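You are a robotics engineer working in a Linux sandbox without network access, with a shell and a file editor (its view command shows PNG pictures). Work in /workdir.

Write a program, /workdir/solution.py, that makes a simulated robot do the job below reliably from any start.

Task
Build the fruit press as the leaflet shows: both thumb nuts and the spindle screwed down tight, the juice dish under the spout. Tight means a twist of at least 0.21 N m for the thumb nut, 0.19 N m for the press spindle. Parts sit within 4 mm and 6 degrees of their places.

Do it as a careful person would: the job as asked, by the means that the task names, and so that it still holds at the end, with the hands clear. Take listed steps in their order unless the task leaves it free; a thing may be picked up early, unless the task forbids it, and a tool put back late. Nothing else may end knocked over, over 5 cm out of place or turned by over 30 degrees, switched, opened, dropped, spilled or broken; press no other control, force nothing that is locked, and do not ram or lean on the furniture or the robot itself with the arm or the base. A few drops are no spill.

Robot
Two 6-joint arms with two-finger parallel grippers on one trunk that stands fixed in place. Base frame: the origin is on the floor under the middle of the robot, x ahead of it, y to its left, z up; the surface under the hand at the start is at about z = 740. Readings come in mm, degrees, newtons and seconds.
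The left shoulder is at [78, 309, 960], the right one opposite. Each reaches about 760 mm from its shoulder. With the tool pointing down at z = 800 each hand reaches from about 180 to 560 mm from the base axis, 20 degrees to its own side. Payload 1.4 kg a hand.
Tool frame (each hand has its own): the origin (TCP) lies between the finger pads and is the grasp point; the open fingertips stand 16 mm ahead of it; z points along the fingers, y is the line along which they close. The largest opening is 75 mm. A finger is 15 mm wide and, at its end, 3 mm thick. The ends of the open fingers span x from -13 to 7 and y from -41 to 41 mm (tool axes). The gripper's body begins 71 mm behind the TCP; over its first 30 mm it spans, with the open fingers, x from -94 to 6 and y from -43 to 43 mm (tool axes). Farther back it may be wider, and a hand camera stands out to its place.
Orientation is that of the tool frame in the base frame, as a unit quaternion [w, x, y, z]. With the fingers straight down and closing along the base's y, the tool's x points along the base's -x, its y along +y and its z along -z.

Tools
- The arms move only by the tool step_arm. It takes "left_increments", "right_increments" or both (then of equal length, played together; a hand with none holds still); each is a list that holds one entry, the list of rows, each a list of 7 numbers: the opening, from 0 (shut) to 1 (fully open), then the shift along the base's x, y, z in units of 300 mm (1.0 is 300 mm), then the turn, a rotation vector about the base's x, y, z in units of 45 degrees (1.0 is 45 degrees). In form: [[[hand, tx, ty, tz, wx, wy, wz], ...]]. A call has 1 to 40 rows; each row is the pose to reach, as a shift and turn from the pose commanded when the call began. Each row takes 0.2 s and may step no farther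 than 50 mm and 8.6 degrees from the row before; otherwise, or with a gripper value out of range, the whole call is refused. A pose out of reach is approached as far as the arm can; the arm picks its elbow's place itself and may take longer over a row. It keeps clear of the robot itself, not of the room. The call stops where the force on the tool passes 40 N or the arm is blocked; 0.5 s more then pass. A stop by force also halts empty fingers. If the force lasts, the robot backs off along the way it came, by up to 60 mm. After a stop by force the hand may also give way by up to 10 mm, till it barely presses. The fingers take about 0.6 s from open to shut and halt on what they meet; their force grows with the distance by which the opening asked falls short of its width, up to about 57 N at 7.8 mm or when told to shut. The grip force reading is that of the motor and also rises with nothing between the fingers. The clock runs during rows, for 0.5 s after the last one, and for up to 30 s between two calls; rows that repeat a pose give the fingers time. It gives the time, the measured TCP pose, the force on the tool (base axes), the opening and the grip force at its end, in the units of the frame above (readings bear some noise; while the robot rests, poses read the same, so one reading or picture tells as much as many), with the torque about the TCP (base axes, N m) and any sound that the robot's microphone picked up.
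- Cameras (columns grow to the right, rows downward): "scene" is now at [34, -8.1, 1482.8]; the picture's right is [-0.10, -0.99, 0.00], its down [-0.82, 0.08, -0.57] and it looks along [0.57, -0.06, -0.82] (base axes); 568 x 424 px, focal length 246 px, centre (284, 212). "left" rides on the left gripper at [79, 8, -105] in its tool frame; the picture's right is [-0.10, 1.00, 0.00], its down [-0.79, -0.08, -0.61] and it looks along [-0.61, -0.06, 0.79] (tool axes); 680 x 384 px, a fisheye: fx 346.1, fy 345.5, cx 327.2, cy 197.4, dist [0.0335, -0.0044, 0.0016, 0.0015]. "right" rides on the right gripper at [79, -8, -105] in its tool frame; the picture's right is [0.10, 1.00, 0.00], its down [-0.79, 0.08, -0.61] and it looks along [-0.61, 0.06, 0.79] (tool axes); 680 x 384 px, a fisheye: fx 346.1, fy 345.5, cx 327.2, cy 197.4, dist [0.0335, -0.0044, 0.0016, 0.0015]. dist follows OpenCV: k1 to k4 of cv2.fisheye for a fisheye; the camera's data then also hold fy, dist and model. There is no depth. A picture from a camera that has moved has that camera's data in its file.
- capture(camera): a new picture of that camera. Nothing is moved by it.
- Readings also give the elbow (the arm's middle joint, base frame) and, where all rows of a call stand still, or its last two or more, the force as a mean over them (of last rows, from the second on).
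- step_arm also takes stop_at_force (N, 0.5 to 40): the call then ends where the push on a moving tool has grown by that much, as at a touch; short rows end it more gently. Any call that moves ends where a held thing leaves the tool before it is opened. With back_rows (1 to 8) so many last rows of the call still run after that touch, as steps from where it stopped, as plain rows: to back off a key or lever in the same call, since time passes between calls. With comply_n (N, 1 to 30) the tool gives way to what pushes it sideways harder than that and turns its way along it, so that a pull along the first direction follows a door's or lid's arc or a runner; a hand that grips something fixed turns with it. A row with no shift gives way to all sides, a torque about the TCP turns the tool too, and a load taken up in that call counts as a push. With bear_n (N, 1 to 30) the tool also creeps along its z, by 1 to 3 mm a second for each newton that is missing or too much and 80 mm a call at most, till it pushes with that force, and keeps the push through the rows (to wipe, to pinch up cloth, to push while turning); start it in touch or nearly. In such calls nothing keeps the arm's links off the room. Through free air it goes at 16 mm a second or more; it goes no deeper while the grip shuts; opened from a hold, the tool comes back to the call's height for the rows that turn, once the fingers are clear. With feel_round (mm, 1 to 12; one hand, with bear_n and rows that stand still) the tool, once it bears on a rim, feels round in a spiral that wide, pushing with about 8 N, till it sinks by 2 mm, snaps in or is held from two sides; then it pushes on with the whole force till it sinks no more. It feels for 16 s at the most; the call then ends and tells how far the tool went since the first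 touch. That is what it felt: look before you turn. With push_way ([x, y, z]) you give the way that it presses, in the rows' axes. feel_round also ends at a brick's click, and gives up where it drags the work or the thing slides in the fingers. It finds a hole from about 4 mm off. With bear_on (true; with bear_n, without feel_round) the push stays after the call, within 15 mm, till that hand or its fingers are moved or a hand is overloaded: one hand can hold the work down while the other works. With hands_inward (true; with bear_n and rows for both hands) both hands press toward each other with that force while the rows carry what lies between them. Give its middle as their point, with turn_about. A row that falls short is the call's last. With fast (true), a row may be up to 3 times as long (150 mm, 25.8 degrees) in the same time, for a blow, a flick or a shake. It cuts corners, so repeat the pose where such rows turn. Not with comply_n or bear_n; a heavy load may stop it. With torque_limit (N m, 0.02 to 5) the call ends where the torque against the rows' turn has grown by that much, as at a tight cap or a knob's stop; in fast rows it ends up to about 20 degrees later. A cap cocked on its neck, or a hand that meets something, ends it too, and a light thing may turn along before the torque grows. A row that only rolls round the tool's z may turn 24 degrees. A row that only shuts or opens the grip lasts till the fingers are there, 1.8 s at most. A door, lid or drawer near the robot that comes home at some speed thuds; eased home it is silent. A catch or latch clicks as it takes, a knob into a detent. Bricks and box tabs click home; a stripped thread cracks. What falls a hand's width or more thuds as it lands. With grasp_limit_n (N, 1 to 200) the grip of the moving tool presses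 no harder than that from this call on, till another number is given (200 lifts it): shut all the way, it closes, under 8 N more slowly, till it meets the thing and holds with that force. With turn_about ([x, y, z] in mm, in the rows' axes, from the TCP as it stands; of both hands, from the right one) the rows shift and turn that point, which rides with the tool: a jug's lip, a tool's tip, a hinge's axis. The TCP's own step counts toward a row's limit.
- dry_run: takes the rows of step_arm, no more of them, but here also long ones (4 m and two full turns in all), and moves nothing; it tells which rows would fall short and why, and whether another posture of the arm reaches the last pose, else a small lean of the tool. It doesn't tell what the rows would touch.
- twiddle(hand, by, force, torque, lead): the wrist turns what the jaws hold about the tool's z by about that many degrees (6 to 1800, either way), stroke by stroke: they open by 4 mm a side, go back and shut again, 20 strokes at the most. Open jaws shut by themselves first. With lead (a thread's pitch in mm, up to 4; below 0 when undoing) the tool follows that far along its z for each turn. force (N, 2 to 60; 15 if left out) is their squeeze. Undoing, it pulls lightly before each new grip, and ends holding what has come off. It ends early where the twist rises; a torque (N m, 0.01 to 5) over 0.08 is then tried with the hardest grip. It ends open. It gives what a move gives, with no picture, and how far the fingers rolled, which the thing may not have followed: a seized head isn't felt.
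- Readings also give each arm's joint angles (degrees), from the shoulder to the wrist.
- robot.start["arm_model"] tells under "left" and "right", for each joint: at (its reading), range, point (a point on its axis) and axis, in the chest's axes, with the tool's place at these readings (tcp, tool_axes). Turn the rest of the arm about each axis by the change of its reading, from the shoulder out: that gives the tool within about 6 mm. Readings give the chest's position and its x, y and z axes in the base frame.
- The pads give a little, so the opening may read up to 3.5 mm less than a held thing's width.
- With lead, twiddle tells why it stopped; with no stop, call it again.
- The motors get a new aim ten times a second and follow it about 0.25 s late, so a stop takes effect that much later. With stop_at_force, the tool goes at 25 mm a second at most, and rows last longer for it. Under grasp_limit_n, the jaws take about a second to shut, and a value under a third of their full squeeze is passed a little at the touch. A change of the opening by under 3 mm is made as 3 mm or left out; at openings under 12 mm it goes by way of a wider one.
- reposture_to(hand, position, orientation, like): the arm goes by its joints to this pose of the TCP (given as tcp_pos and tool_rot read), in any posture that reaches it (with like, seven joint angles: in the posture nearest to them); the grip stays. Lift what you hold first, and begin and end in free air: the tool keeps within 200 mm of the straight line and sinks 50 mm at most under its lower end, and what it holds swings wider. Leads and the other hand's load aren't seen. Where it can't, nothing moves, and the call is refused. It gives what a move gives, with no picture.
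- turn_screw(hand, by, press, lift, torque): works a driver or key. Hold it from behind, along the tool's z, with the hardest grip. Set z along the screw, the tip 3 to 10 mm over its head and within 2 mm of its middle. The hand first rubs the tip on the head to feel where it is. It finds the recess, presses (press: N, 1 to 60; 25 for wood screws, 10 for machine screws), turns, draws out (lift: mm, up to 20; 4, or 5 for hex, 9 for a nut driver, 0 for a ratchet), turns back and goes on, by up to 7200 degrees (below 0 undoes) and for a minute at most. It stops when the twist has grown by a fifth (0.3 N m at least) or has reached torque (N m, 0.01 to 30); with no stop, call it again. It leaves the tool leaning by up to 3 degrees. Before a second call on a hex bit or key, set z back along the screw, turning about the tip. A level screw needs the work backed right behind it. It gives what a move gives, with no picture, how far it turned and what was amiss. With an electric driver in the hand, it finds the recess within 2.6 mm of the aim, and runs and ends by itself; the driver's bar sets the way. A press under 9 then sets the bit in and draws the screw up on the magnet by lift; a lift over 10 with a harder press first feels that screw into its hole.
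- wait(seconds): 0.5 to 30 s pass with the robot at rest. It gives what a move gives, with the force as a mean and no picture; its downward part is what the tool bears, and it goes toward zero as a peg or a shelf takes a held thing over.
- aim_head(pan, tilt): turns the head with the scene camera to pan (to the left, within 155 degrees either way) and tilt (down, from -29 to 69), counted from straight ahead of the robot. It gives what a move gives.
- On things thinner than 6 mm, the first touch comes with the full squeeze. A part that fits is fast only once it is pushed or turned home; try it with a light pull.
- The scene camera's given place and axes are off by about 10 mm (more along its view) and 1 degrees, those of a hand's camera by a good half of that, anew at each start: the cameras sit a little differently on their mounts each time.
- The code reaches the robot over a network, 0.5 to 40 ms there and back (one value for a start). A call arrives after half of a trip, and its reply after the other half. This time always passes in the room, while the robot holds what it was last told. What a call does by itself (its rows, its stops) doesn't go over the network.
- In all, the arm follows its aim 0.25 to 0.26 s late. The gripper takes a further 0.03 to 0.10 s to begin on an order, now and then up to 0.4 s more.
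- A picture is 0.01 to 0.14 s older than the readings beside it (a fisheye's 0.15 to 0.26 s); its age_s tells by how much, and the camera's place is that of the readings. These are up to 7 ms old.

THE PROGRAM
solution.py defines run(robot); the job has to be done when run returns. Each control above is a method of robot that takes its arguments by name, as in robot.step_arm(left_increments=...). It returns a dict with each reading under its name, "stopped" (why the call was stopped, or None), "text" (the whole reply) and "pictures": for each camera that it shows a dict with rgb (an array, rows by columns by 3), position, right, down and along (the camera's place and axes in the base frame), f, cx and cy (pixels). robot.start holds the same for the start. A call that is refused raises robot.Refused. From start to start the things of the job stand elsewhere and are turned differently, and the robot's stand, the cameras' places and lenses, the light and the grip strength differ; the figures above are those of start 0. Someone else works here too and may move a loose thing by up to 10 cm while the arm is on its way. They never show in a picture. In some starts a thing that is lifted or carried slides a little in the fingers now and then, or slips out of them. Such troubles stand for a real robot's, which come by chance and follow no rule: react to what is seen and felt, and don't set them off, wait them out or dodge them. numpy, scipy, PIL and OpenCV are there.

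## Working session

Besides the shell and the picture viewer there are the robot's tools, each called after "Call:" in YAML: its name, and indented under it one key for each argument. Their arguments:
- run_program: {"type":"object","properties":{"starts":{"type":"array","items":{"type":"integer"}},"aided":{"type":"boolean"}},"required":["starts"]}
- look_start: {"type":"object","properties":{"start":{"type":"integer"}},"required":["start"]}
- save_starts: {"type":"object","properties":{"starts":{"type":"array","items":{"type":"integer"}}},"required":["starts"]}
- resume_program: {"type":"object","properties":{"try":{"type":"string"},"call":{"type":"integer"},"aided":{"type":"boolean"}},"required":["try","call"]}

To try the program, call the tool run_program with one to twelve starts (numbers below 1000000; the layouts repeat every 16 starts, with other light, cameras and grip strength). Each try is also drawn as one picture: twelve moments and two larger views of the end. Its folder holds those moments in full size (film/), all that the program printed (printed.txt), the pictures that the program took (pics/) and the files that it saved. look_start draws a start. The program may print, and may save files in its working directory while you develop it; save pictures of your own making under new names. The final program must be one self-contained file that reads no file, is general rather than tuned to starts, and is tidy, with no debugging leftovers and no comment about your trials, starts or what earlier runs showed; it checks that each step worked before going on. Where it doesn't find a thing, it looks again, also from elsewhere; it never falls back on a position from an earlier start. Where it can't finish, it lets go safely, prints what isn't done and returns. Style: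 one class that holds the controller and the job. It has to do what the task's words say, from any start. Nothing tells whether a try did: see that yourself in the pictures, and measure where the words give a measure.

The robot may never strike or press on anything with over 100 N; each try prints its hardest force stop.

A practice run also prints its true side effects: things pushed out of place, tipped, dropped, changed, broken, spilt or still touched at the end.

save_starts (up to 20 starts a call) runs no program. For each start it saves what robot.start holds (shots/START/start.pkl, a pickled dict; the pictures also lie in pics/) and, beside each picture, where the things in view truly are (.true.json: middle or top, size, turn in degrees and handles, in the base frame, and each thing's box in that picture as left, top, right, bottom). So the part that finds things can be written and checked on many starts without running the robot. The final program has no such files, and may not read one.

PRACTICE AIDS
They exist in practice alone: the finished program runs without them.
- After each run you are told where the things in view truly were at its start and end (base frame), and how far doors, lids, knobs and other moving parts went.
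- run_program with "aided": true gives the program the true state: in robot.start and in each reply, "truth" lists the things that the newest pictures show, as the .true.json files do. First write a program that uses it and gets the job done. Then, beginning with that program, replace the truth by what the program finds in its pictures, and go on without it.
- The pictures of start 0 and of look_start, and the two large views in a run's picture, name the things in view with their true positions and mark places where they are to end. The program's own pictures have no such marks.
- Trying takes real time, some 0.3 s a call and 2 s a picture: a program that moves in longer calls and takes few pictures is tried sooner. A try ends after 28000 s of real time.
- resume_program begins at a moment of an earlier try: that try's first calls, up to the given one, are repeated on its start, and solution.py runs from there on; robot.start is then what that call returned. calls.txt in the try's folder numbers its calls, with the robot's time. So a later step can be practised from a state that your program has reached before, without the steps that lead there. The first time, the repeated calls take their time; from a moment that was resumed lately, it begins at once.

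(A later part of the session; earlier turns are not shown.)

View /workdir/view/a.png

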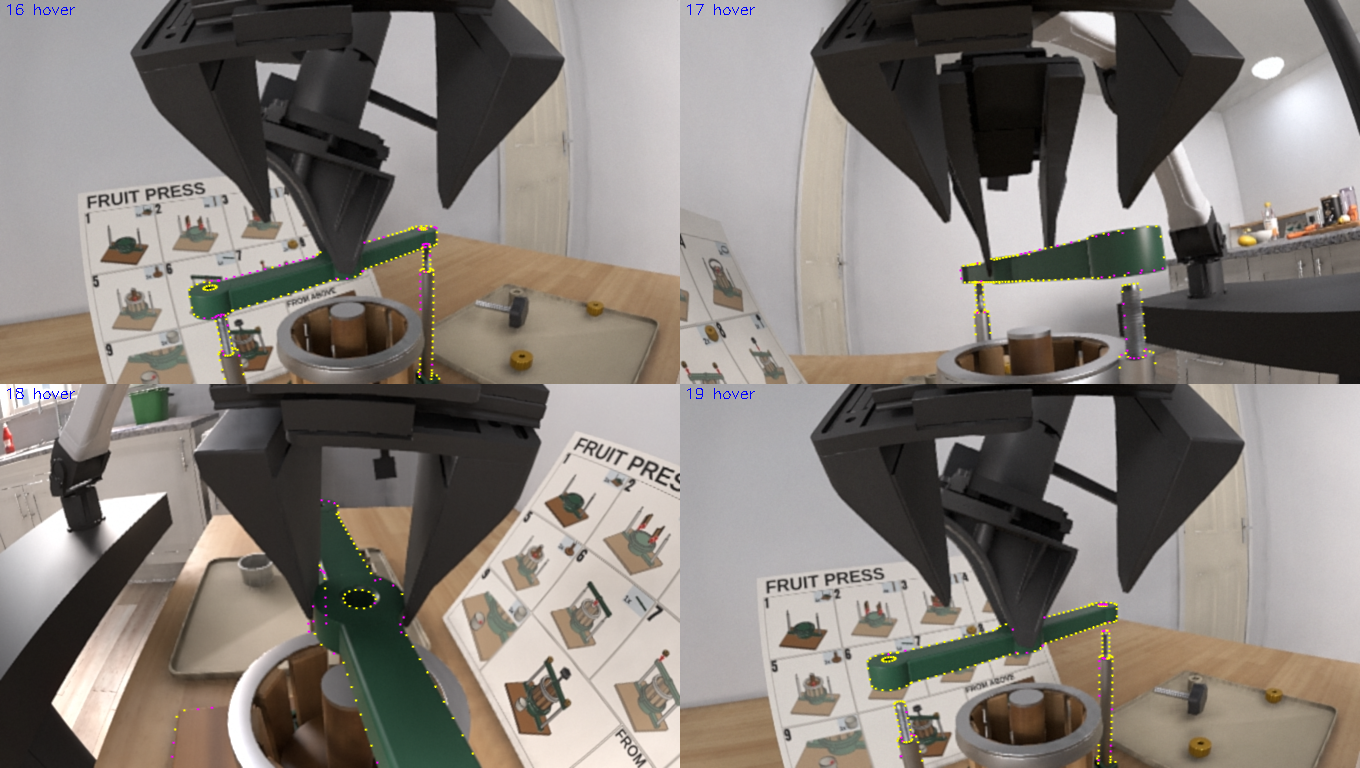

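```bash
cd /workdir && ls && ls src dev tools && wc -l src/* dev/* tools/* && cat src/a_geom.py src/b_arm.py
```

```text
dev
pics
runs
shots
solution.py
src
start0
tools
view
dev:
band.py
collect.py
common.py
fine.py
handpics.py
sag.py
st1.py
st2.py
st3.py

src:
a_geom.py
b_arm.py
c_vision.py
d_parts.py
e_robot.py
f_hands.py

tools:
ba.py
ba2.py
base0.py
cam.py
crop.py
devlib.py
dv.py
fm.py
handview.py
kin0.py
kin1.py
kin2.py
kin3.py
kin4.py
lay.py
mk.py
mont.py
parts_fit.py
parts_fit2.py
pm.py
refit.py
sv.py
t.py
world.py
    94 src/a_geom.py
    99 src/b_arm.py
   356 src/c_vision.py
   123 src/d_parts.py
   336 src/e_robot.py
   177 src/f_hands.py
    16 dev/band.py
    28 dev/collect.py
    15 dev/common.py
    19 dev/fine.py
    11 dev/handpics.py
    15 dev/sag.py
    46 dev/st1.py
     8 dev/st2.py
    14 dev/st3.py
    52 tools/ba.py
    31 tools/ba2.py
    78 tools/base0.py
    17 tools/cam.py
    11 tools/crop.py
    60 tools/devlib.py
    27 tools/dv.py
    18 tools/fm.py
    11 tools/handview.py
    15 tools/kin0.py
    20 tools/kin1.py
    43 tools/kin2.py
    39 tools/kin3.py
    72 tools/kin4.py
    11 tools/lay.py
    10 tools/mk.py
    15 tools/mont.py
    36 tools/parts_fit.py
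    29 tools/parts_fit2.py
    35 tools/pm.py
    11 tools/refit.py
    12 tools/sv.py
     8 tools/t.py
    11 tools/world.py
  2029 total
import itertools
import time
from types import SimpleNamespace

import cv2
import numpy as np
from scipy.spatial import ConvexHull
from scipy.spatial.distance import cdist
from scipy.spatial.transform import Rotation

# ---------------------------------------------------------------------------
# Poses: 4 x 4 matrices, lengths in mm, angles in degrees
# ---------------------------------------------------------------------------
UP = np.array([0.0, 0.0, 1.0])


def unit(v):
    v = np.asarray(v, float)
    return v / (np.linalg.norm(v, axis=-1, keepdims=True) + 1e-12)


def pose(point=(0, 0, 0), axes=None):
    result = np.eye(4)
    result[:3, 3] = point
    if axes is not None:
        result[:3, :3] = axes
    return result


def shift(x=0.0, y=0.0, z=0.0):
    return pose((x, y, z))


def spin(axis, degrees):
    """A turn about the x (0), y (1) or z (2) axis."""
    c, s = np.cos(np.radians(degrees)), np.sin(np.radians(degrees))
    i, j = (axis + 1) % 3, (axis + 2) % 3
    result = np.eye(4)
    result[i, i], result[i, j], result[j, i], result[j, j] = c, -s, s, c
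    return result


def inverse(t):
    return pose(-t[:3, :3].T @ t[:3, 3], t[:3, :3].T)


def apply(t, points):
    return np.asarray(points, float) @ t[:3, :3].T + t[:3, 3]


def nudge(t, step):
    """Shift t by step[:3] and turn it about its own origin by step[3:] (base axes)."""
    turn = cv2.Rodrigues(np.radians(np.asarray(step[3:], float)))[0]
    return pose(t[:3, 3] + step[:3], turn @ t[:3, :3])


def offset(a, b):
    """The step with which nudge takes a to b."""
    turn = Rotation.from_matrix(b[:3, :3] @ a[:3, :3].T).as_rotvec(degrees=True)
    return np.concatenate([b[:3, 3] - a[:3, 3], turn])


def lever(arm):
    """Turns a step about one point into the same motion about a point arm away."""
    result = np.eye(6)
    result[:3, 3:] = np.radians(np.cross(np.eye(3), arm)).T
    return result


def wrap(degrees):
    return (degrees + 180.0) % 360.0 - 180.0


def bearing(v):
    return float(np.degrees(np.arctan2(v[1], v[0])))


def flat(degrees):
    return np.array([np.cos(np.radians(degrees)), np.sin(np.radians(degrees)), 0.0])


def lean(t):
    """The angle between a pose's z axis and the vertical."""
    return float(np.degrees(np.arccos(np.clip(t[2, 2], -1, 1))))


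def tool(point, heading, tilt):
    """Fingers closing level, leaning by tilt from straight down towards heading."""
    return pose(point) @ spin(2, heading) @ spin(1, 180 - tilt)


def pinch(point, heading, tilt):
    """As tool, but with the middle of the pads' last centimetre at point."""
    return tool(point, heading, tilt) @ shift(z=-8)
# ---------------------------------------------------------------------------
# The arms: kinematics, and their bulk as balls (x, y, z, radius)
# ---------------------------------------------------------------------------
JOINT_LOW = np.array([-148.0, -88.0, 2.0, -88.0, 2.0, -118.0])
JOINT_HIGH = np.array([173.0, 118.0, 155.0, 88.0, 178.0, 118.0])
JOINT_PLAY = np.array([0.13, 0.0, 0.0, 0.0, 0.06, 0.06])
JOINT_GIVE = np.array([0.716, 0.716, 0.716, 5.7, 5.7, 5.7])  # degrees per N m
FLANGE = shift(166.3, 0, -44) @ spin(1, 90)
WIDEST = 75.0


def links(side, q):
    """The poses of the forearm, of the wrist and of the tool; side is 1 for the left arm."""
    upper = shift(60, 300 * side, 960) @ spin(2, -side * q[0]) @ shift(20) @ spin(1, q[1])
    fore = upper @ shift(z=264) @ spin(1, q[2] - 90)
    wrist = fore @ shift(245, 0, 60) @ spin(1, q[3])
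    hand = wrist @ shift(74) @ spin(2, side * (q[4] - 90)) @ spin(0, -side * q[5])
    return fore, wrist, hand @ FLANGE


def forward(side, q):
    return links(side, q)[2]


def joints_for(side, t):
    """The joint angles that put the tool at t, or None where the arm is too short."""
    wrist = apply(t, (-44, 0, -166.3)) - (60, 300 * side, 960)
    swing = bearing(wrist)
    axes = (spin(2, -swing) @ t)[:3, :3]
    yaw, pitch = np.arcsin(np.clip(axes[1, 2], -1, 1)), np.arctan2(-axes[2, 2], axes[0, 2])
    x = np.hypot(wrist[0], wrist[1]) - 20 - 74 * np.cos(pitch)
    z = wrist[2] + 74 * np.sin(pitch)
    bend = (264 ** 2 + x * x + z * z - 245 ** 2 - 60 ** 2) / (2 * 264 * np.hypot(x, z))
    if abs(bend) > 1:
        return None
    upper = np.arctan2(x, z) - np.arccos(bend)
    fore = np.arctan2(60, 245) - np.arctan2(z - 264 * np.cos(upper), x - 264 * np.sin(upper))
    upper, fore, pitch, yaw = np.degrees([upper, fore, pitch, yaw])
    across = axes[:, 1] @ (spin(1, pitch) @ spin(2, yaw))[:3, :3]
    return np.array([-side * swing, upper, 90 + fore - upper, pitch - fore, 90 + side * yaw,
                     -side * bearing(across[1:])])


def sag(q):
    """How far the hand's weight bends the wrist joints away from their readings."""
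    pitch, yaw = np.radians([q[1] + q[2] + q[3] - 90, q[4] - 90])
    return np.array([0, 0, 0, 0.6 * np.cos(pitch), -0.58 * np.sin(pitch) * np.sin(yaw), 0])


def droop(side, q, point, force):
    """How far a force (in base axes) at a point of the tool pushes the soft joints off their command."""
    here = apply(forward(side, q), point)
    rates = np.array([apply(forward(side, q + 0.01 * e), point) - here for e in np.eye(6)]) / np.radians(0.01)
    return JOINT_GIVE * (rates @ force) / 1000


def slack(q):
    """How many degrees a posture is from the nearest limit or from a stretched elbow."""
    if q is None:
        return -np.inf
    return min((q - JOINT_LOW).min(), (JOINT_HIGH - q).min(), (q[2] - 18) / 2)


def resting(side):
    return tool((330, 370 * side, 1030), 0, 20)


def string(a, b, count):
    return np.linspace(a, b, count)


FINGER_BALLS = np.vstack([
    string((7 - r, r, z, r), (back + r, r, z, r), count)
    for z, r, back, count in ((14, 2.0, -6, 3), (9, 2.4, -11, 4), (3, 2.9, -17, 4), (-4, 3.5, -23, 5),
                              (-12, 4.5, -31, 5), (-22, 6.5, -41, 5), (-34, 9, -53, 5),
                              (-48, 12, -72, 5), (-62, 13, -92, 5))])
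CAMERA_CUBE = apply(shift(87.5, 8.5, -120.5) @ spin(1, -37.5), list(itertools.product((-5.5, 5.5), repeat=3)))
BODY_BALLS = np.vstack([string((x, -33, -76, 13), (x, 33, -76, 13), 4) for x in (-85, -65, -44, -23, -3)]
                       + [string((-44, 0, -108, 32), (-44, 0, -176, 34), 4), [(-84, 0, -98, 20)],
                          string((-8, 1, -124, 7), (72, 7.5, -121, 7), 9), np.insert(CAMERA_CUBE, 3, 7.5, axis=1)])
WRIST_BALLS = np.array([(0, 0, 0, 45), (40, 0, 10, 42), (74, 0, 68, 42)])
FOREARM_BALLS = string((0, 0, 20, 50), (205, 0, 60, 40), 5)


def moved_balls(balls, t):
    return np.column_stack([apply(t, balls[:, :3]), balls[:, 3]])


def arm_balls(side, q, opening):
    """The balls of the gripper, then those of the wrist and the forearm, then the upper arm's."""
    fore, wrist, hand = links(side, q)
    finger = FINGER_BALLS + (0, opening / 2, 0, 0)
    gripper = np.vstack([finger, finger * (1, -1, 1, 1), BODY_BALLS * (1, side, 1, 1)])
    return (moved_balls(gripper, hand), np.vstack([moved_balls(WRIST_BALLS, wrist), moved_balls(FOREARM_BALLS, fore)]),
            string((65, 300 * side, 940, 60), (*fore[:3, 3], 50), 6))


def apart(a, b):
    return (cdist(a[:, :3], b[:, :3]) - a[:, 3:] - b[:, 3]).min()
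```

```bash
cd /workdir && cat src/e_robot.py
```

```text
class Trouble(Exception):
    """A step did not go as planned."""


def scatter(*sizes):
    return np.diag(np.square(sizes).astype(float))


def new_thing(sort, where=None):
    """A thing lies at pose, or, once it is part of the press, at seat in the press's frame."""
    return SimpleNamespace(kind=sort, shape=sort.shape, pose=where, seat=None)


OFFSETS, MOUNT, DRIFT, GRIP = slice(0, 6), slice(6, 12), slice(12, 18), slice(42, 48)
DRIFT_SIZES = np.array([0.5, 0.5, 0.5, 0.15, 0.15, 0.15])


class FruitPress:
    """The controller of both arms, and the job.

    A Kalman filter holds where the press stands and, for each arm, the offsets of its joint
    readings, the error of its camera's mount and a small drift that fades as the arm moves.
    All poses in the methods are true ones as far as that filter knows them.
    """

    def __init__(self, robot):
        self.robot = robot
        self.state = np.array([0, 0, BLOCK_HEIGHT, 0, 0, -0.8] + [0] * 42)
        doubts = [1.2, .8, .8, 2.5, 1.8, 2.5, 5, 4, 6, .6, .6, .6, *DRIFT_SIZES]
        self.spread = scatter(15, 15, 3, 2, .25, .3, *doubts, *doubts, *[1] * 6)
        self.left, self.right = self.arms = [
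            SimpleNamespace(name=name, side=side, part=np.arange(18) + first, play=np.zeros(6), joints=None,
                            load=None, grip=None, burden=0.0, asked=robot.start[name + "_opening"])
            for name, side, first in (("left", 1, 6), ("right", -1, 24))]
        self.things = []
        self.note(robot.start)
        for arm in self.arms:
            arm.command = arm.joints.copy()
            arm.mount = inverse(forward(arm.side, arm.joints)) @ given_place(robot.start["pictures"][arm.name])

    # -- readings and calibration -------------------------------------------------------------
    def note(self, reply):
        self.reading = reply
        for arm in self.arms:
            w, x, y, z = reply[arm.name + "_tool_rot"]
            arm.opening = reply[arm.name + "_opening"]
            self.note_pose(arm, pose(reply[arm.name + "_tcp_pos"], Rotation.from_quat([x, y, z, w]).as_matrix()),
                           np.delete(np.array(reply[arm.name + "_joint angles"], float), 2))
        return reply

    def note_pose(self, arm, read, listed):
        joints = joints_for(arm.side, read)
        if joints is None or np.abs(joints - listed).max() > 2:
            joints = listed
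        if arm.joints is not None:
            arm.play = np.clip(arm.play - (joints - arm.joints), -JOINT_PLAY, JOINT_PLAY)
            keep, drift = np.exp(-np.abs(joints - arm.joints).max() / 25), arm.part[DRIFT]
            self.state[drift] *= keep
            self.spread[drift] *= keep
            self.spread[:, drift] *= keep
            self.spread[drift, drift] += (1 - keep ** 2) * DRIFT_SIZES ** 2
        arm.joints = joints

    def press(self, state=None):
        state = self.state if state is None else state
        return shift(*state[:3]) @ spin(2, state[3])

    def trunk(self, state=None):
        roll, pitch = (self.state if state is None else state)[4:6]
        return shift(z=960) @ spin(0, roll) @ spin(1, pitch) @ shift(z=-960)

    def posture(self, arm, state=None):
        errors = (self.state if state is None else state)[arm.part]
        return arm.joints + arm.play + sag(arm.joints) + errors[OFFSETS]

    def hand(self, arm, state=None):
        errors = (self.state if state is None else state)[arm.part]
        return nudge(self.trunk(state) @ forward(arm.side, self.posture(arm, state)), errors[DRIFT])

    def camera(self, arm, state=None):
        errors = (self.state if state is None else state)[arm.part]
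        return self.hand(arm, state) @ nudge(arm.mount, errors[MOUNT])

    def grip(self, arm, state=None):
        """The pose of the held thing in the tool's frame."""
        return nudge(arm.grip, (self.state if state is None else state)[GRIP])

    def held(self, arm, state=None):
        return self.hand(arm, state) @ self.grip(arm, state)

    def where(self, thing):
        for arm in self.arms:
            if arm.load is thing:
                return self.held(arm)
        return thing.pose if thing.seat is None else self.press() @ thing.seat

    def other(self, arm):
        return self.right if arm is self.left else self.left

    def solids(self, *skip):
        known = [t for t in self.things if t.pose is not None and not any(t is s for s in skip)]
        return [s for thing in known for s in placed(shape((), thing.shape.solids), self.where(thing)).solids]

    def balls(self, arm):
        return moved_balls(np.vstack(arm_balls(arm.side, self.posture(arm), arm.opening)), self.trunk())

    def look(self, arm):
        """A picture from the hand's camera, taken at rest."""
        for _ in range(3):
            before = forward(arm.side, arm.joints)
            time.sleep(0.3)
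            picture = self.robot.capture(camera=arm.name)["pictures"][arm.name]
            self.note_pose(arm, given_place(picture) @ inverse(arm.mount), arm.joints)
            if np.abs(offset(before, forward(arm.side, arm.joints))).max() < 0.35:
                break
        return self.view_of(arm, picture)

    def view_of(self, arm, picture):
        view = make_view(picture, self.camera(arm))
        balls = np.vstack([self.balls(a) for a in self.arms])
        view.arm = arm
        view.cover = balls[np.linalg.norm(balls[:, :3] - view.place[:3, 3], axis=1) > balls[:, 3] + 25]
        return view

    def learn(self, view, thing, where, noise, others=(), least=0.55, count=30):
        """Fit a thing whose pose where(state) the filter predicts, and correct the filter by it."""
        def seen(state):
            return view.place @ inverse(self.camera(view.arm, state)) @ where(state)

        start = seen(self.state)
        rates = np.column_stack([offset(start, seen(self.state + 0.01 * e)) * 100 for e in np.eye(48)])
        spread = rates @ self.spread @ rates.T + noise
        result = self.last_fit = locate([view], thing, start, spread, others)
        if result.share < least or result.count < count:
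            return False
        gain = self.spread @ rates.T @ np.linalg.inv(spread)
        miss, before = offset(start, result.pose), self.state.copy()
        for _ in range(2):
            self.state = before + gain @ miss
            miss = offset(seen(self.state), result.pose) + rates @ (self.state - before)
        self.spread += gain @ (result.spread - spread) @ gain.T
        view.place = self.camera(view.arm)
        return True

    def learn_fingers(self, view):
        view.cover, cover = view.cover[:0], view.cover
        found = self.learn(view, finger_shape(view.arm.opening), lambda state: self.hand(view.arm, state),
                           scatter(.5, .3, .6, .4, .4, .4), least=0.7)
        view.place, view.cover = self.camera(view.arm), cover
        return found

    def learn_press(self, view):
        return self.learn(view, PRESS, self.press, scatter(.2, .2, .2, .1, .1, .1), self.solids())

    # -- moving ---------------------------------------------------------------------------------
    def posture_for(self, arm, t):
        return joints_for(arm.side, inverse(self.trunk()) @ nudge(t, -self.state[arm.part[DRIFT]]))

    def give(self, arm, q):
        """How far the weight that the hand bears pushes the joints off their command."""
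        if not arm.burden:
            return 0
        return droop(arm.side, q, apply(self.grip(arm), (0, 0, 10)), -arm.burden * self.trunk()[2, :3])

    def send(self, arm, postures, openings=None, **options):
        """Play postures as rows, taking up the joints' play; tells why it stopped, if it did."""
        openings = np.broadcast_to(arm.asked if openings is None else openings, len(postures))
        play, last, motors = arm.play, self.posture(arm), []
        for q in postures:
            if q is None:
                raise Trouble("a pose is out of reach")
            play = np.where(np.abs(q - last) > 0.03, -np.sign(q - last) * JOINT_PLAY, play)
            motors.append(q - play - sag(q) - self.state[arm.part[OFFSETS]] - self.give(arm, q))
            last = np.where(np.abs(q - last) > 0.03, q, last)
        for first in range(0, len(motors), 40):
            origin, batch = forward(arm.side, arm.command), slice(first, first + 40)
            rows = [[float(np.clip(opening / WIDEST, 0, 1)),
                     *(offset(origin, forward(arm.side, q)) / (300, 300, 300, 45, 45, 45)).tolist()]
                    for q, opening in zip(motors[batch], openings[batch])]
            reply = self.note(self.robot.step_arm(**{arm.name + "_increments": [rows]}, **options))
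            arm.command, arm.asked = motors[batch][-1], openings[batch][-1]
            if reply["stopped"]:
                arm.command = arm.joints.copy()
                return reply["stopped"]
        return None

    def line_to(self, arm, start, goal, pace):
        """Postures along a straight line, pace mm (and a third as many degrees) apart."""
        step = offset(start, goal)
        count = np.ceil(max(np.linalg.norm(step[:3]) / pace, np.linalg.norm(step[3:]) / min(pace / 3, 7), 1))
        return [self.posture_for(arm, nudge(start, step * k / count)) for k in np.arange(count) + 1]

    def glide(self, arm, legs, opening=None, **options):
        """Go along straight legs, each given by its end and its pace."""
        starts = [self.hand(arm)] + [end for end, _ in legs]
        return self.send(arm, [q for start, leg in zip(starts, legs) for q in self.line_to(arm, start, *leg)],
                         opening, **options)

    def jaws(self, arm, opening, **options):
        row = [float(np.clip(opening / WIDEST, 0, 1)), 0, 0, 0, 0, 0, 0]
        self.note(self.robot.step_arm(**{arm.name + "_increments": [[row] * 2]}, **options))
        arm.asked = opening

    def obstacles(self, *skip):
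        return (placed(SURROUNDINGS, shift(z=self.state[2])).solids + placed(PRESS, self.press()).solids
                + self.solids(*skip, self.left.load, self.right.load))

    def roomer(self, arm, solids, alone=False):
        """A function that tells how much room a posture leaves around the arm and its load."""
        planes, others, trunk = stacked(solids), self.balls(self.other(arm)), self.trunk()
        if alone:
            others = np.vstack(arm_balls(-arm.side, joints_for(-arm.side, resting(-arm.side)), WIDEST))
        load = np.zeros((0, 4))
        if arm.load is not None:
            points = arm.load.shape.edges[::1 + len(arm.load.shape.edges) // 60, :3]
            load = np.insert(apply(self.grip(arm), np.vstack([points, points * (1, 1, 0)])), 3, 0, axis=1)

        def room(q, opening):
            if slack(q) < 0:
                return -np.inf
            hand, lower, upper = (moved_balls(b, trunk) for b in arm_balls(arm.side, q, opening))
            hand = np.vstack([hand, moved_balls(load, trunk @ forward(arm.side, q))])
            balls = np.vstack([hand, lower])
            return min((gaps(planes, balls) - 0.15 * balls[:, 3]).min(), apart(balls, others) - 15,
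                       apart(hand, upper) - 15)
        return room

    def spaced(self, arm, corners, pace):
        """Postures through the corners, with the tool at most pace mm a row and eased at both ends."""
        fine = np.vstack([np.linspace(a, b, 12)[:-1] for a, b in zip(corners, corners[1:])] + [corners[-1]])
        tools = [forward(arm.side, q) for q in fine]
        steps = np.array([offset(a, b) for a, b in zip(tools, tools[1:])])
        rows = np.maximum.reduce([np.linalg.norm(steps[:, :3], axis=1) / pace,
                                  np.linalg.norm(steps[:, 3:], axis=1) / min(pace / 4, 7),
                                  np.abs(np.diff(fine, axis=0)).max(axis=1) / 10]) + 1e-6
        marks = np.concatenate([[0], np.cumsum(rows)])
        shares = np.ones(int(marks[-1]) + 4)
        shares[[0, -2, -1]] = 0.5, 0.4, 0.1
        at = np.cumsum(shares) / shares.sum() * marks[-1]
        return np.column_stack([np.interp(at, marks, column) for column in fine.T])

    def route(self, arm, goal, room, opening):
        start = self.posture(arm)
        ends = np.array([room(start, opening), room(goal, opening)])
        tools = np.array([forward(arm.side, q)[:3, 3] for q in (start, goal)])

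        def free(q):
            away = np.linalg.norm(tools - forward(arm.side, q)[:3, 3], axis=1)
            return room(q, opening) > min(14, *(ends + 0.15 * away - 1.5))

        random = np.random.default_rng(0)
        for attempt in range(400):
            size = min(attempt / 4, 35)
            lifts = (random.normal(size=(2, 6)) * (0.3, 0.5, 0.5, 0.5, 0.4, 0.3) - (0, 1, 0, 0, 0, 0)) * size
            shares = np.sort(random.random(2)) if attempt % 2 else np.array([0.05, 0.95])
            corners = [start, *(start + shares[:, None] * (goal - start) + lifts), goal]
            path = self.spaced(arm, corners, 12)
            if all(free(q) for q in path[random.permutation(len(path))]):
                return corners
        raise Trouble("no free way for the %s arm" % arm.name)

    def travel(self, arm, goal, opening=None):
        """Go round the obstacles to a pose."""
        goal = self.posture_for(arm, goal)
        if goal is None:
            raise Trouble("a pose is out of reach")
        widest = max(arm.opening, arm.asked if opening is None else opening)
        corners = self.route(arm, goal, self.roomer(arm, self.obstacles()), widest)
        path = self.spaced(arm, corners, 40 if arm.load is None else 30)
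        if self.send(arm, [*path, goal], opening):
            raise Trouble("the %s arm was stopped on its way" % arm.name)

    def park(self, arm):
        if np.abs(offset(self.hand(arm), resting(arm.side))).max() > 15:
            self.travel(arm, resting(arm.side))

    # -- looking --------------------------------------------------------------------------------
    def lookout(self, arm, point, distance, heading, slant):
        """The tool pose from which the camera sees point, slant degrees off straight down."""
        t = tool((0, 0, 0), heading, slant - 24)
        way = np.sin(np.radians(slant)) * flat(heading) - np.cos(np.radians(slant)) * UP
        t[:3, 3] = point - distance * way - apply(t, arm.mount[:3, 3])
        return t

    def facing(self, arm, point):
        return bearing(np.asarray(point)[:2] - (60, 300 * arm.side))

    def go_look(self, arm, points, distance, swing=0.0, slant=40.0, skip=(), shun=None):
        """Take a picture of the points from as near to the wished side as room and sight allow.

        With shun, a heading, the camera rather looks across that heading than along it.
        """
        points = np.atleast_2d(points)
        middle, solids = points.mean(axis=0), self.obstacles(*skip)
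        room = self.roomer(arm, self.obstacles())
        cover, ahead = self.balls(self.other(arm)), self.facing(arm, middle) + swing
        choices = [(abs(turn) + 1.5 * abs(tip) + 0.4 * more
                    + (0 if shun is None else 150 * (flat(ahead + turn) @ flat(shun)) ** 2), turn, tip, more)
                   for turn, tip, more in itertools.product(range(-90, 91, 15), range(-30, 41, 10), (0, 50, 110))]
        best, least = None, np.inf
        for cost, turn, tip, more in sorted(choices):
            if cost > least:
                break
            t = self.lookout(arm, middle, distance + more, ahead + turn, slant + tip)
            q = self.posture_for(arm, t)
            if slack(q) > 7 and room(q, WIDEST) > 15:
                cost += 300 * hidden(solids, cover, apply(t, arm.mount[:3, 3]), points).mean()
                if cost < least:
                    best, least = t, cost
        if best is None:
            raise Trouble("no place to look from")
        self.travel(arm, best, WIDEST if arm.load is None else None)
        return self.look(arm)

    def find_press(self):
        for arm in self.arms:
            self.learn_fingers(self.view_of(arm, self.robot.start["pictures"][arm.name]))
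        for arm in self.arms:
            self.send(arm, self.spaced(arm, [self.posture(arm), self.posture_for(arm, resting(arm.side))], 40), WIDEST)
        self.note(self.robot.aim_head(pan=0, tilt=55))
        picture = self.robot.capture(camera="scene")["pictures"]["scene"]
        view = make_view(picture, given_place(picture))
        green = (view.soft[..., 1] - view.soft[..., 0]) / (view.soft.mean(axis=2) + 20)
        row, column = np.unravel_index(cv2.GaussianBlur(np.minimum(green, 0.3), (0, 0), 7).argmax(), green.shape)
        middle = on_level(view, (column, row), 803) + 8 * UP
        fits = [locate([view], PRESS, shift(*middle) @ spin(2, yaw), scatter(9, 9, 9, 1, 1, 6), tries=1)
                for yaw in range(0, 360, 15)]
        best = max(fits, key=lambda f: f.count)
        self.state[:4] = *best.pose[:2, 3], BLOCK_HEIGHT, bearing(best.pose[:, 0])
        return best, fits

    def calibrate(self, arm):
        for swing, slant, distance in ((0, 45, 300), (-35, 35, 260), (35, 60, 240), (0, 65, 230), (25, 35, 260)):
            view = self.go_look(arm, self.press()[:3, 3] + 3 * UP, distance, swing * arm.side, slant)
            self.learn_fingers(view)
            self.learn_press(view)
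```

```bash
cd /workdir && cat src/f_hands.py
```

```text
    # -- taking and placing -----------------------------------------------------------------------
    def merit(self, arm, room, poses, opening):
        """How comfortable a series of tool poses is; below zero it cannot be done."""
        postures = [self.posture_for(arm, t) for t in poses]
        least = min(7, min(slack(q) for q in postures) / 2 - 1.5)
        for q in postures:
            least = least if least < 0 else min(least, room(q, opening))
        return least

    def way_in(self, t):
        """The tool poses by which the hand comes to a grasp at t; the first gives a view of it."""
        return [shift(z=30) @ t @ shift(z=-30), shift(z=22) @ t @ shift(z=-10), shift(z=10) @ t, t]

    def at_seat(self, seat, way):
        """The pose of a part that is a step of way (in the press's axes) short of its seat."""
        return self.press() @ shift(*way) @ seat

    def placing(self, arm, room, sort, seat, path, grip, width):
        """The best merit of putting a part in its seat with a grip, and the seat turned to suit."""
        seats = [seat @ turn for turn in sort.turns if turn[2, 2] > 0]
        merits = [self.merit(arm, room, [self.at_seat(turned, way) @ grip for way in path[::-1]], width + 5)
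                  for turned in seats]
        return max(merits), seats[int(np.argmax(merits))]

    def plan(self, things, seat, path, more=()):
        """Choose the arm, the thing and the grip that leave the most room at both ends."""
        sort, best = things[0].kind, None
        for arm in self.arms:
            at_press = self.roomer(arm, [*self.obstacles(*things), *more], alone=True)
            rooms = [self.roomer(arm, self.obstacles(thing), alone=True) for thing in things]
            for rank, (grip, width) in enumerate(sort.grips):
                placing, turned = self.placing(arm, at_press, sort, seat, path, grip, width)
                for thing, room, turn in [(t, r, u) for t, r in zip(things, rooms) for u in sort.turns] * int(placing > 0):
                    grasp = self.where(thing) @ turn @ grip
                    taking = self.merit(arm, room, [*self.way_in(grasp)[::-1], shift(z=30) @ grasp], width + sort.spare)
                    score = (min(taking, placing) + 0.15 * (taking + placing) - 0.01 * rank
                             - 0.01 * abs(lean(grip) - 150) + 3 * (lean(thing.pose) > 30)
                             + 3 * (arm.side * (thing.pose[1, 3] - self.state[1]) > 0))
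                    if taking > 0 and (best is None or score > best.score):
                        best = SimpleNamespace(arm=arm, thing=thing, turn=turn, grip=grip, width=width, score=score,
                                               seat=turned, merits=(taking, placing))
        return best

    def sight(self, view, thing, spread, model=None, least=0.55):
        """Fit a thing near its known pose, and keep the new pose if it is there."""
        others = placed(PRESS, self.press()).solids + self.solids(thing)
        result = self.last_fit = locate([view], model or thing.shape, self.where(thing), spread, others)
        if result.share < least or result.count < 20:
            return False
        thing.pose = result.pose
        return True

    def hold(self, arm, thing):
        """Note that the fingers have shut on a thing."""
        arm.grip, arm.load, thing.seat = inverse(self.hand(arm)) @ self.where(thing), thing, None
        arm.burden = thing.kind.weight
        self.state[GRIP], self.spread[GRIP], self.spread[:, GRIP] = 0, 0, 0
        self.doubt_grip(arm, 1.5, 1.2, 1.5, 1.0, 1.5, 1.0)

    def doubt_grip(self, arm, *sizes):
        carry = lever(self.grip(arm)[:3, 3])
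        self.spread[GRIP, GRIP] += carry @ scatter(*sizes) @ carry.T

    def take(self, plan):
        """Grasp a thing as planned and lift it."""
        arm, thing, sort = plan.arm, plan.thing, plan.thing.kind
        thing.pose = self.where(thing) @ plan.turn
        self.park(self.other(arm))
        self.travel(arm, self.way_in(thing.pose @ plan.grip)[0], min(plan.width + sort.spare, WIDEST))
        view = self.look(arm)
        before = thing.pose
        found = (self.sight(view, thing, scatter(1.2, 1.2, .5, .3, .3, .5), stave_shape(POCKET_DEPTH)) if sort is STAVE else
                 self.sight(view, thing, scatter(4, 4, 1, .5, .5, 2)))
        log("sight", sort.name, found, self.last_fit.share, offset(before, thing.pose)); keep(self, view, "pre", thing)
        if not found and sort is not STAVE:
            raise Trouble("the %s is not where it was" % sort.name)
        way = self.way_in(shift(z=-1.2) @ thing.pose @ plan.grip)
        if self.glide(arm, list(zip(way[1:], (6, 4, 2))), stop_at_force=18):
            raise Trouble("the hand met something on its way to the %s" % sort.name)
        log("at grasp", offset(way[3], self.hand(arm)))
        self.jaws(arm, 0, grasp_limit_n=sort.squeeze)
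        log("shut", offset(way[3], self.hand(arm)), *state_of(self, arm))
        if not -4.5 < arm.opening - plan.width < 2.5:
            raise Trouble("the fingers missed the %s" % sort.name)
        self.hold(arm, thing)
        if self.glide(arm, [(shift(z=32) @ self.hand(arm), 4)]):
            raise Trouble("the %s did not come up" % sort.name)
        log("lifted", *state_of(self, arm))

    def measure(self, arm, view):
        """Find the held thing and the press in the same picture."""
        a = self.learn_press(view); s1 = self.last_fit.share, self.last_fit.count
        others = placed(PRESS, self.press()).solids + self.solids(arm.load)
        found = self.learn(view, arm.load.shape, lambda state: self.held(arm, state),
                           scatter(.15, .15, .4, .15, .15, .3), others, least=0.5, count=18)
        log(" see", view.arm.name, a, *s1, found, self.last_fit.share, self.last_fit.count, "grip", self.state[GRIP], "sd", doubt(self, arm)); keep(self, view, "hover", arm.load)
        return found

    def hand_at(self, arm, seat, way):
        return self.at_seat(seat, way) @ inverse(self.grip(arm))

    def astray(self, arm, seat):
        """How far the held thing is from its seat, in the press's axes."""
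        return offset(seat, inverse(self.press()) @ self.held(arm))

    def line_up(self, arm, seat, way, marks):
        """Measure the held thing, which hovers a step of way short of its seat, from three sides."""
        found, shun = 0, bearing(self.camera(arm)[:3, 2] - self.camera(arm)[:3, 1])
        for _ in range(2):
            view = self.go_look(self.other(arm), apply(self.at_seat(seat, way), marks), 220, 0, 50, shun=shun)
            found += self.measure(arm, view)
            shun = bearing(view.place[:3, 2])
        found += self.measure(arm, self.look(arm))
        log("lined up", self.astray(arm, seat))
        return found

    def bring(self, arm, seat, way):
        """Carry the held thing to a step of way short of its seat."""
        self.travel(arm, shift(z=18) @ self.hand_at(arm, seat, way))
        self.doubt_grip(arm, 1.5, .3, 1.5, .5, 2.5, .5)
        self.measure(arm, self.look(arm))
        self.glide(arm, [(self.hand_at(arm, seat, way), 3)])

    def settle(self, arm, seat, high, low, sway):
        """Lower the held thing between two heights over its seat, circling a little so that it finds its way."""
        heights = np.arange(high - 2, low, -0.45)
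        ways = [(2, 2, high + 3), (0, 0, high)]
        ways += [sway * flat(60 * k) + height * UP for k, height in enumerate(heights)] + [(0, 0, low)]
        stopped = self.glide(arm, [(self.hand_at(arm, seat, way), 3) for way in ways], stop_at_force=14)
        log("settled", stopped, self.astray(arm, seat), *state_of(self, arm))
        return self.astray(arm, seat)[2]

    def enter(self, arm, seat, rim, marks):
        """Start the held thing into what receives it; the two meet when it is rim over its seat."""
        self.bring(arm, seat, (0, 0, rim + 6))
        for sway in (0.9, 1.4, 2.0, 2.6):
            self.line_up(arm, seat, (0, 0, rim + 6), marks)
            if self.settle(arm, seat, rim + 6, rim - 8, sway) < rim - 3:
                return
            self.glide(arm, [(self.hand_at(arm, seat, (0, 0, rim + 11)), 3)])
            self.doubt_grip(arm, 1, .3, 1, .5, 2, .5)
        raise Trouble("the %s does not go in" % arm.load.kind.name)

    def let_go(self, arm, seat):
        """Open the fingers a little and draw them away."""
        thing, arm.burden = arm.load, 0.0
        if thing.kind.weight > 1:
            self.send(arm, [self.posture(arm)] * 3)
        self.jaws(arm, arm.opening + (6 if thing.kind is STAVE else 10))
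        thing.pose, thing.seat, arm.load = self.press() @ seat, seat, None
        self.withdraw(arm)

    def withdraw(self, arm):
        legs = zip(self.way_in(self.hand(arm))[2::-1], (3, 5, 8))
        self.glide(arm, list(itertools.takewhile(lambda leg: slack(self.posture_for(arm, leg[0])) > 0, legs)))

    def inspect(self, thing, cameras):
        """How far a thing lies from its seat, in the press's axes, or None if it is not seen there."""
        views = [self.look(camera) for camera in cameras]
        for view in views:
            self.learn_press(view)
        model = stave_shape(SLOT_DEPTH) if thing.kind is STAVE else thing.shape
        spread = scatter(.3, .3, 3, 1.5, 1.5, 1) if thing.kind is STAVE else scatter(1.5, 1.5, 3, 2, 2, 1)
        result = locate(views, model, self.where(thing), spread, placed(PRESS, self.press()).solids + self.solids(thing))
        miss = offset(thing.seat, inverse(self.press()) @ result.pose)
        log("inspect", result.share, result.count, miss)
        for view in views: keep(self, view, "after", SimpleNamespace(kind=thing.kind, pose=result.pose, seat=None))
        return miss if result.share > 0.5 else None

    def slot_order(self, slots, staves):
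        """The slots that would be hardest to reach among their neighbours come first, then the far ones."""
        def ease(slot):
            ring = [s for turn in (-72, -36, 36, 72)
                    for s in placed(STAVE.shape, self.press() @ slot_seat(slot + turn)).solids]
            plan = self.plan(staves, slot_seat(slot), STAVE_PATH, ring)
            return (min(plan.merits[1], 3) if plan else 0) - 0.001 * (self.press() @ slot_seat(slot))[0, 3]
        return sorted(slots, key=ease)
```

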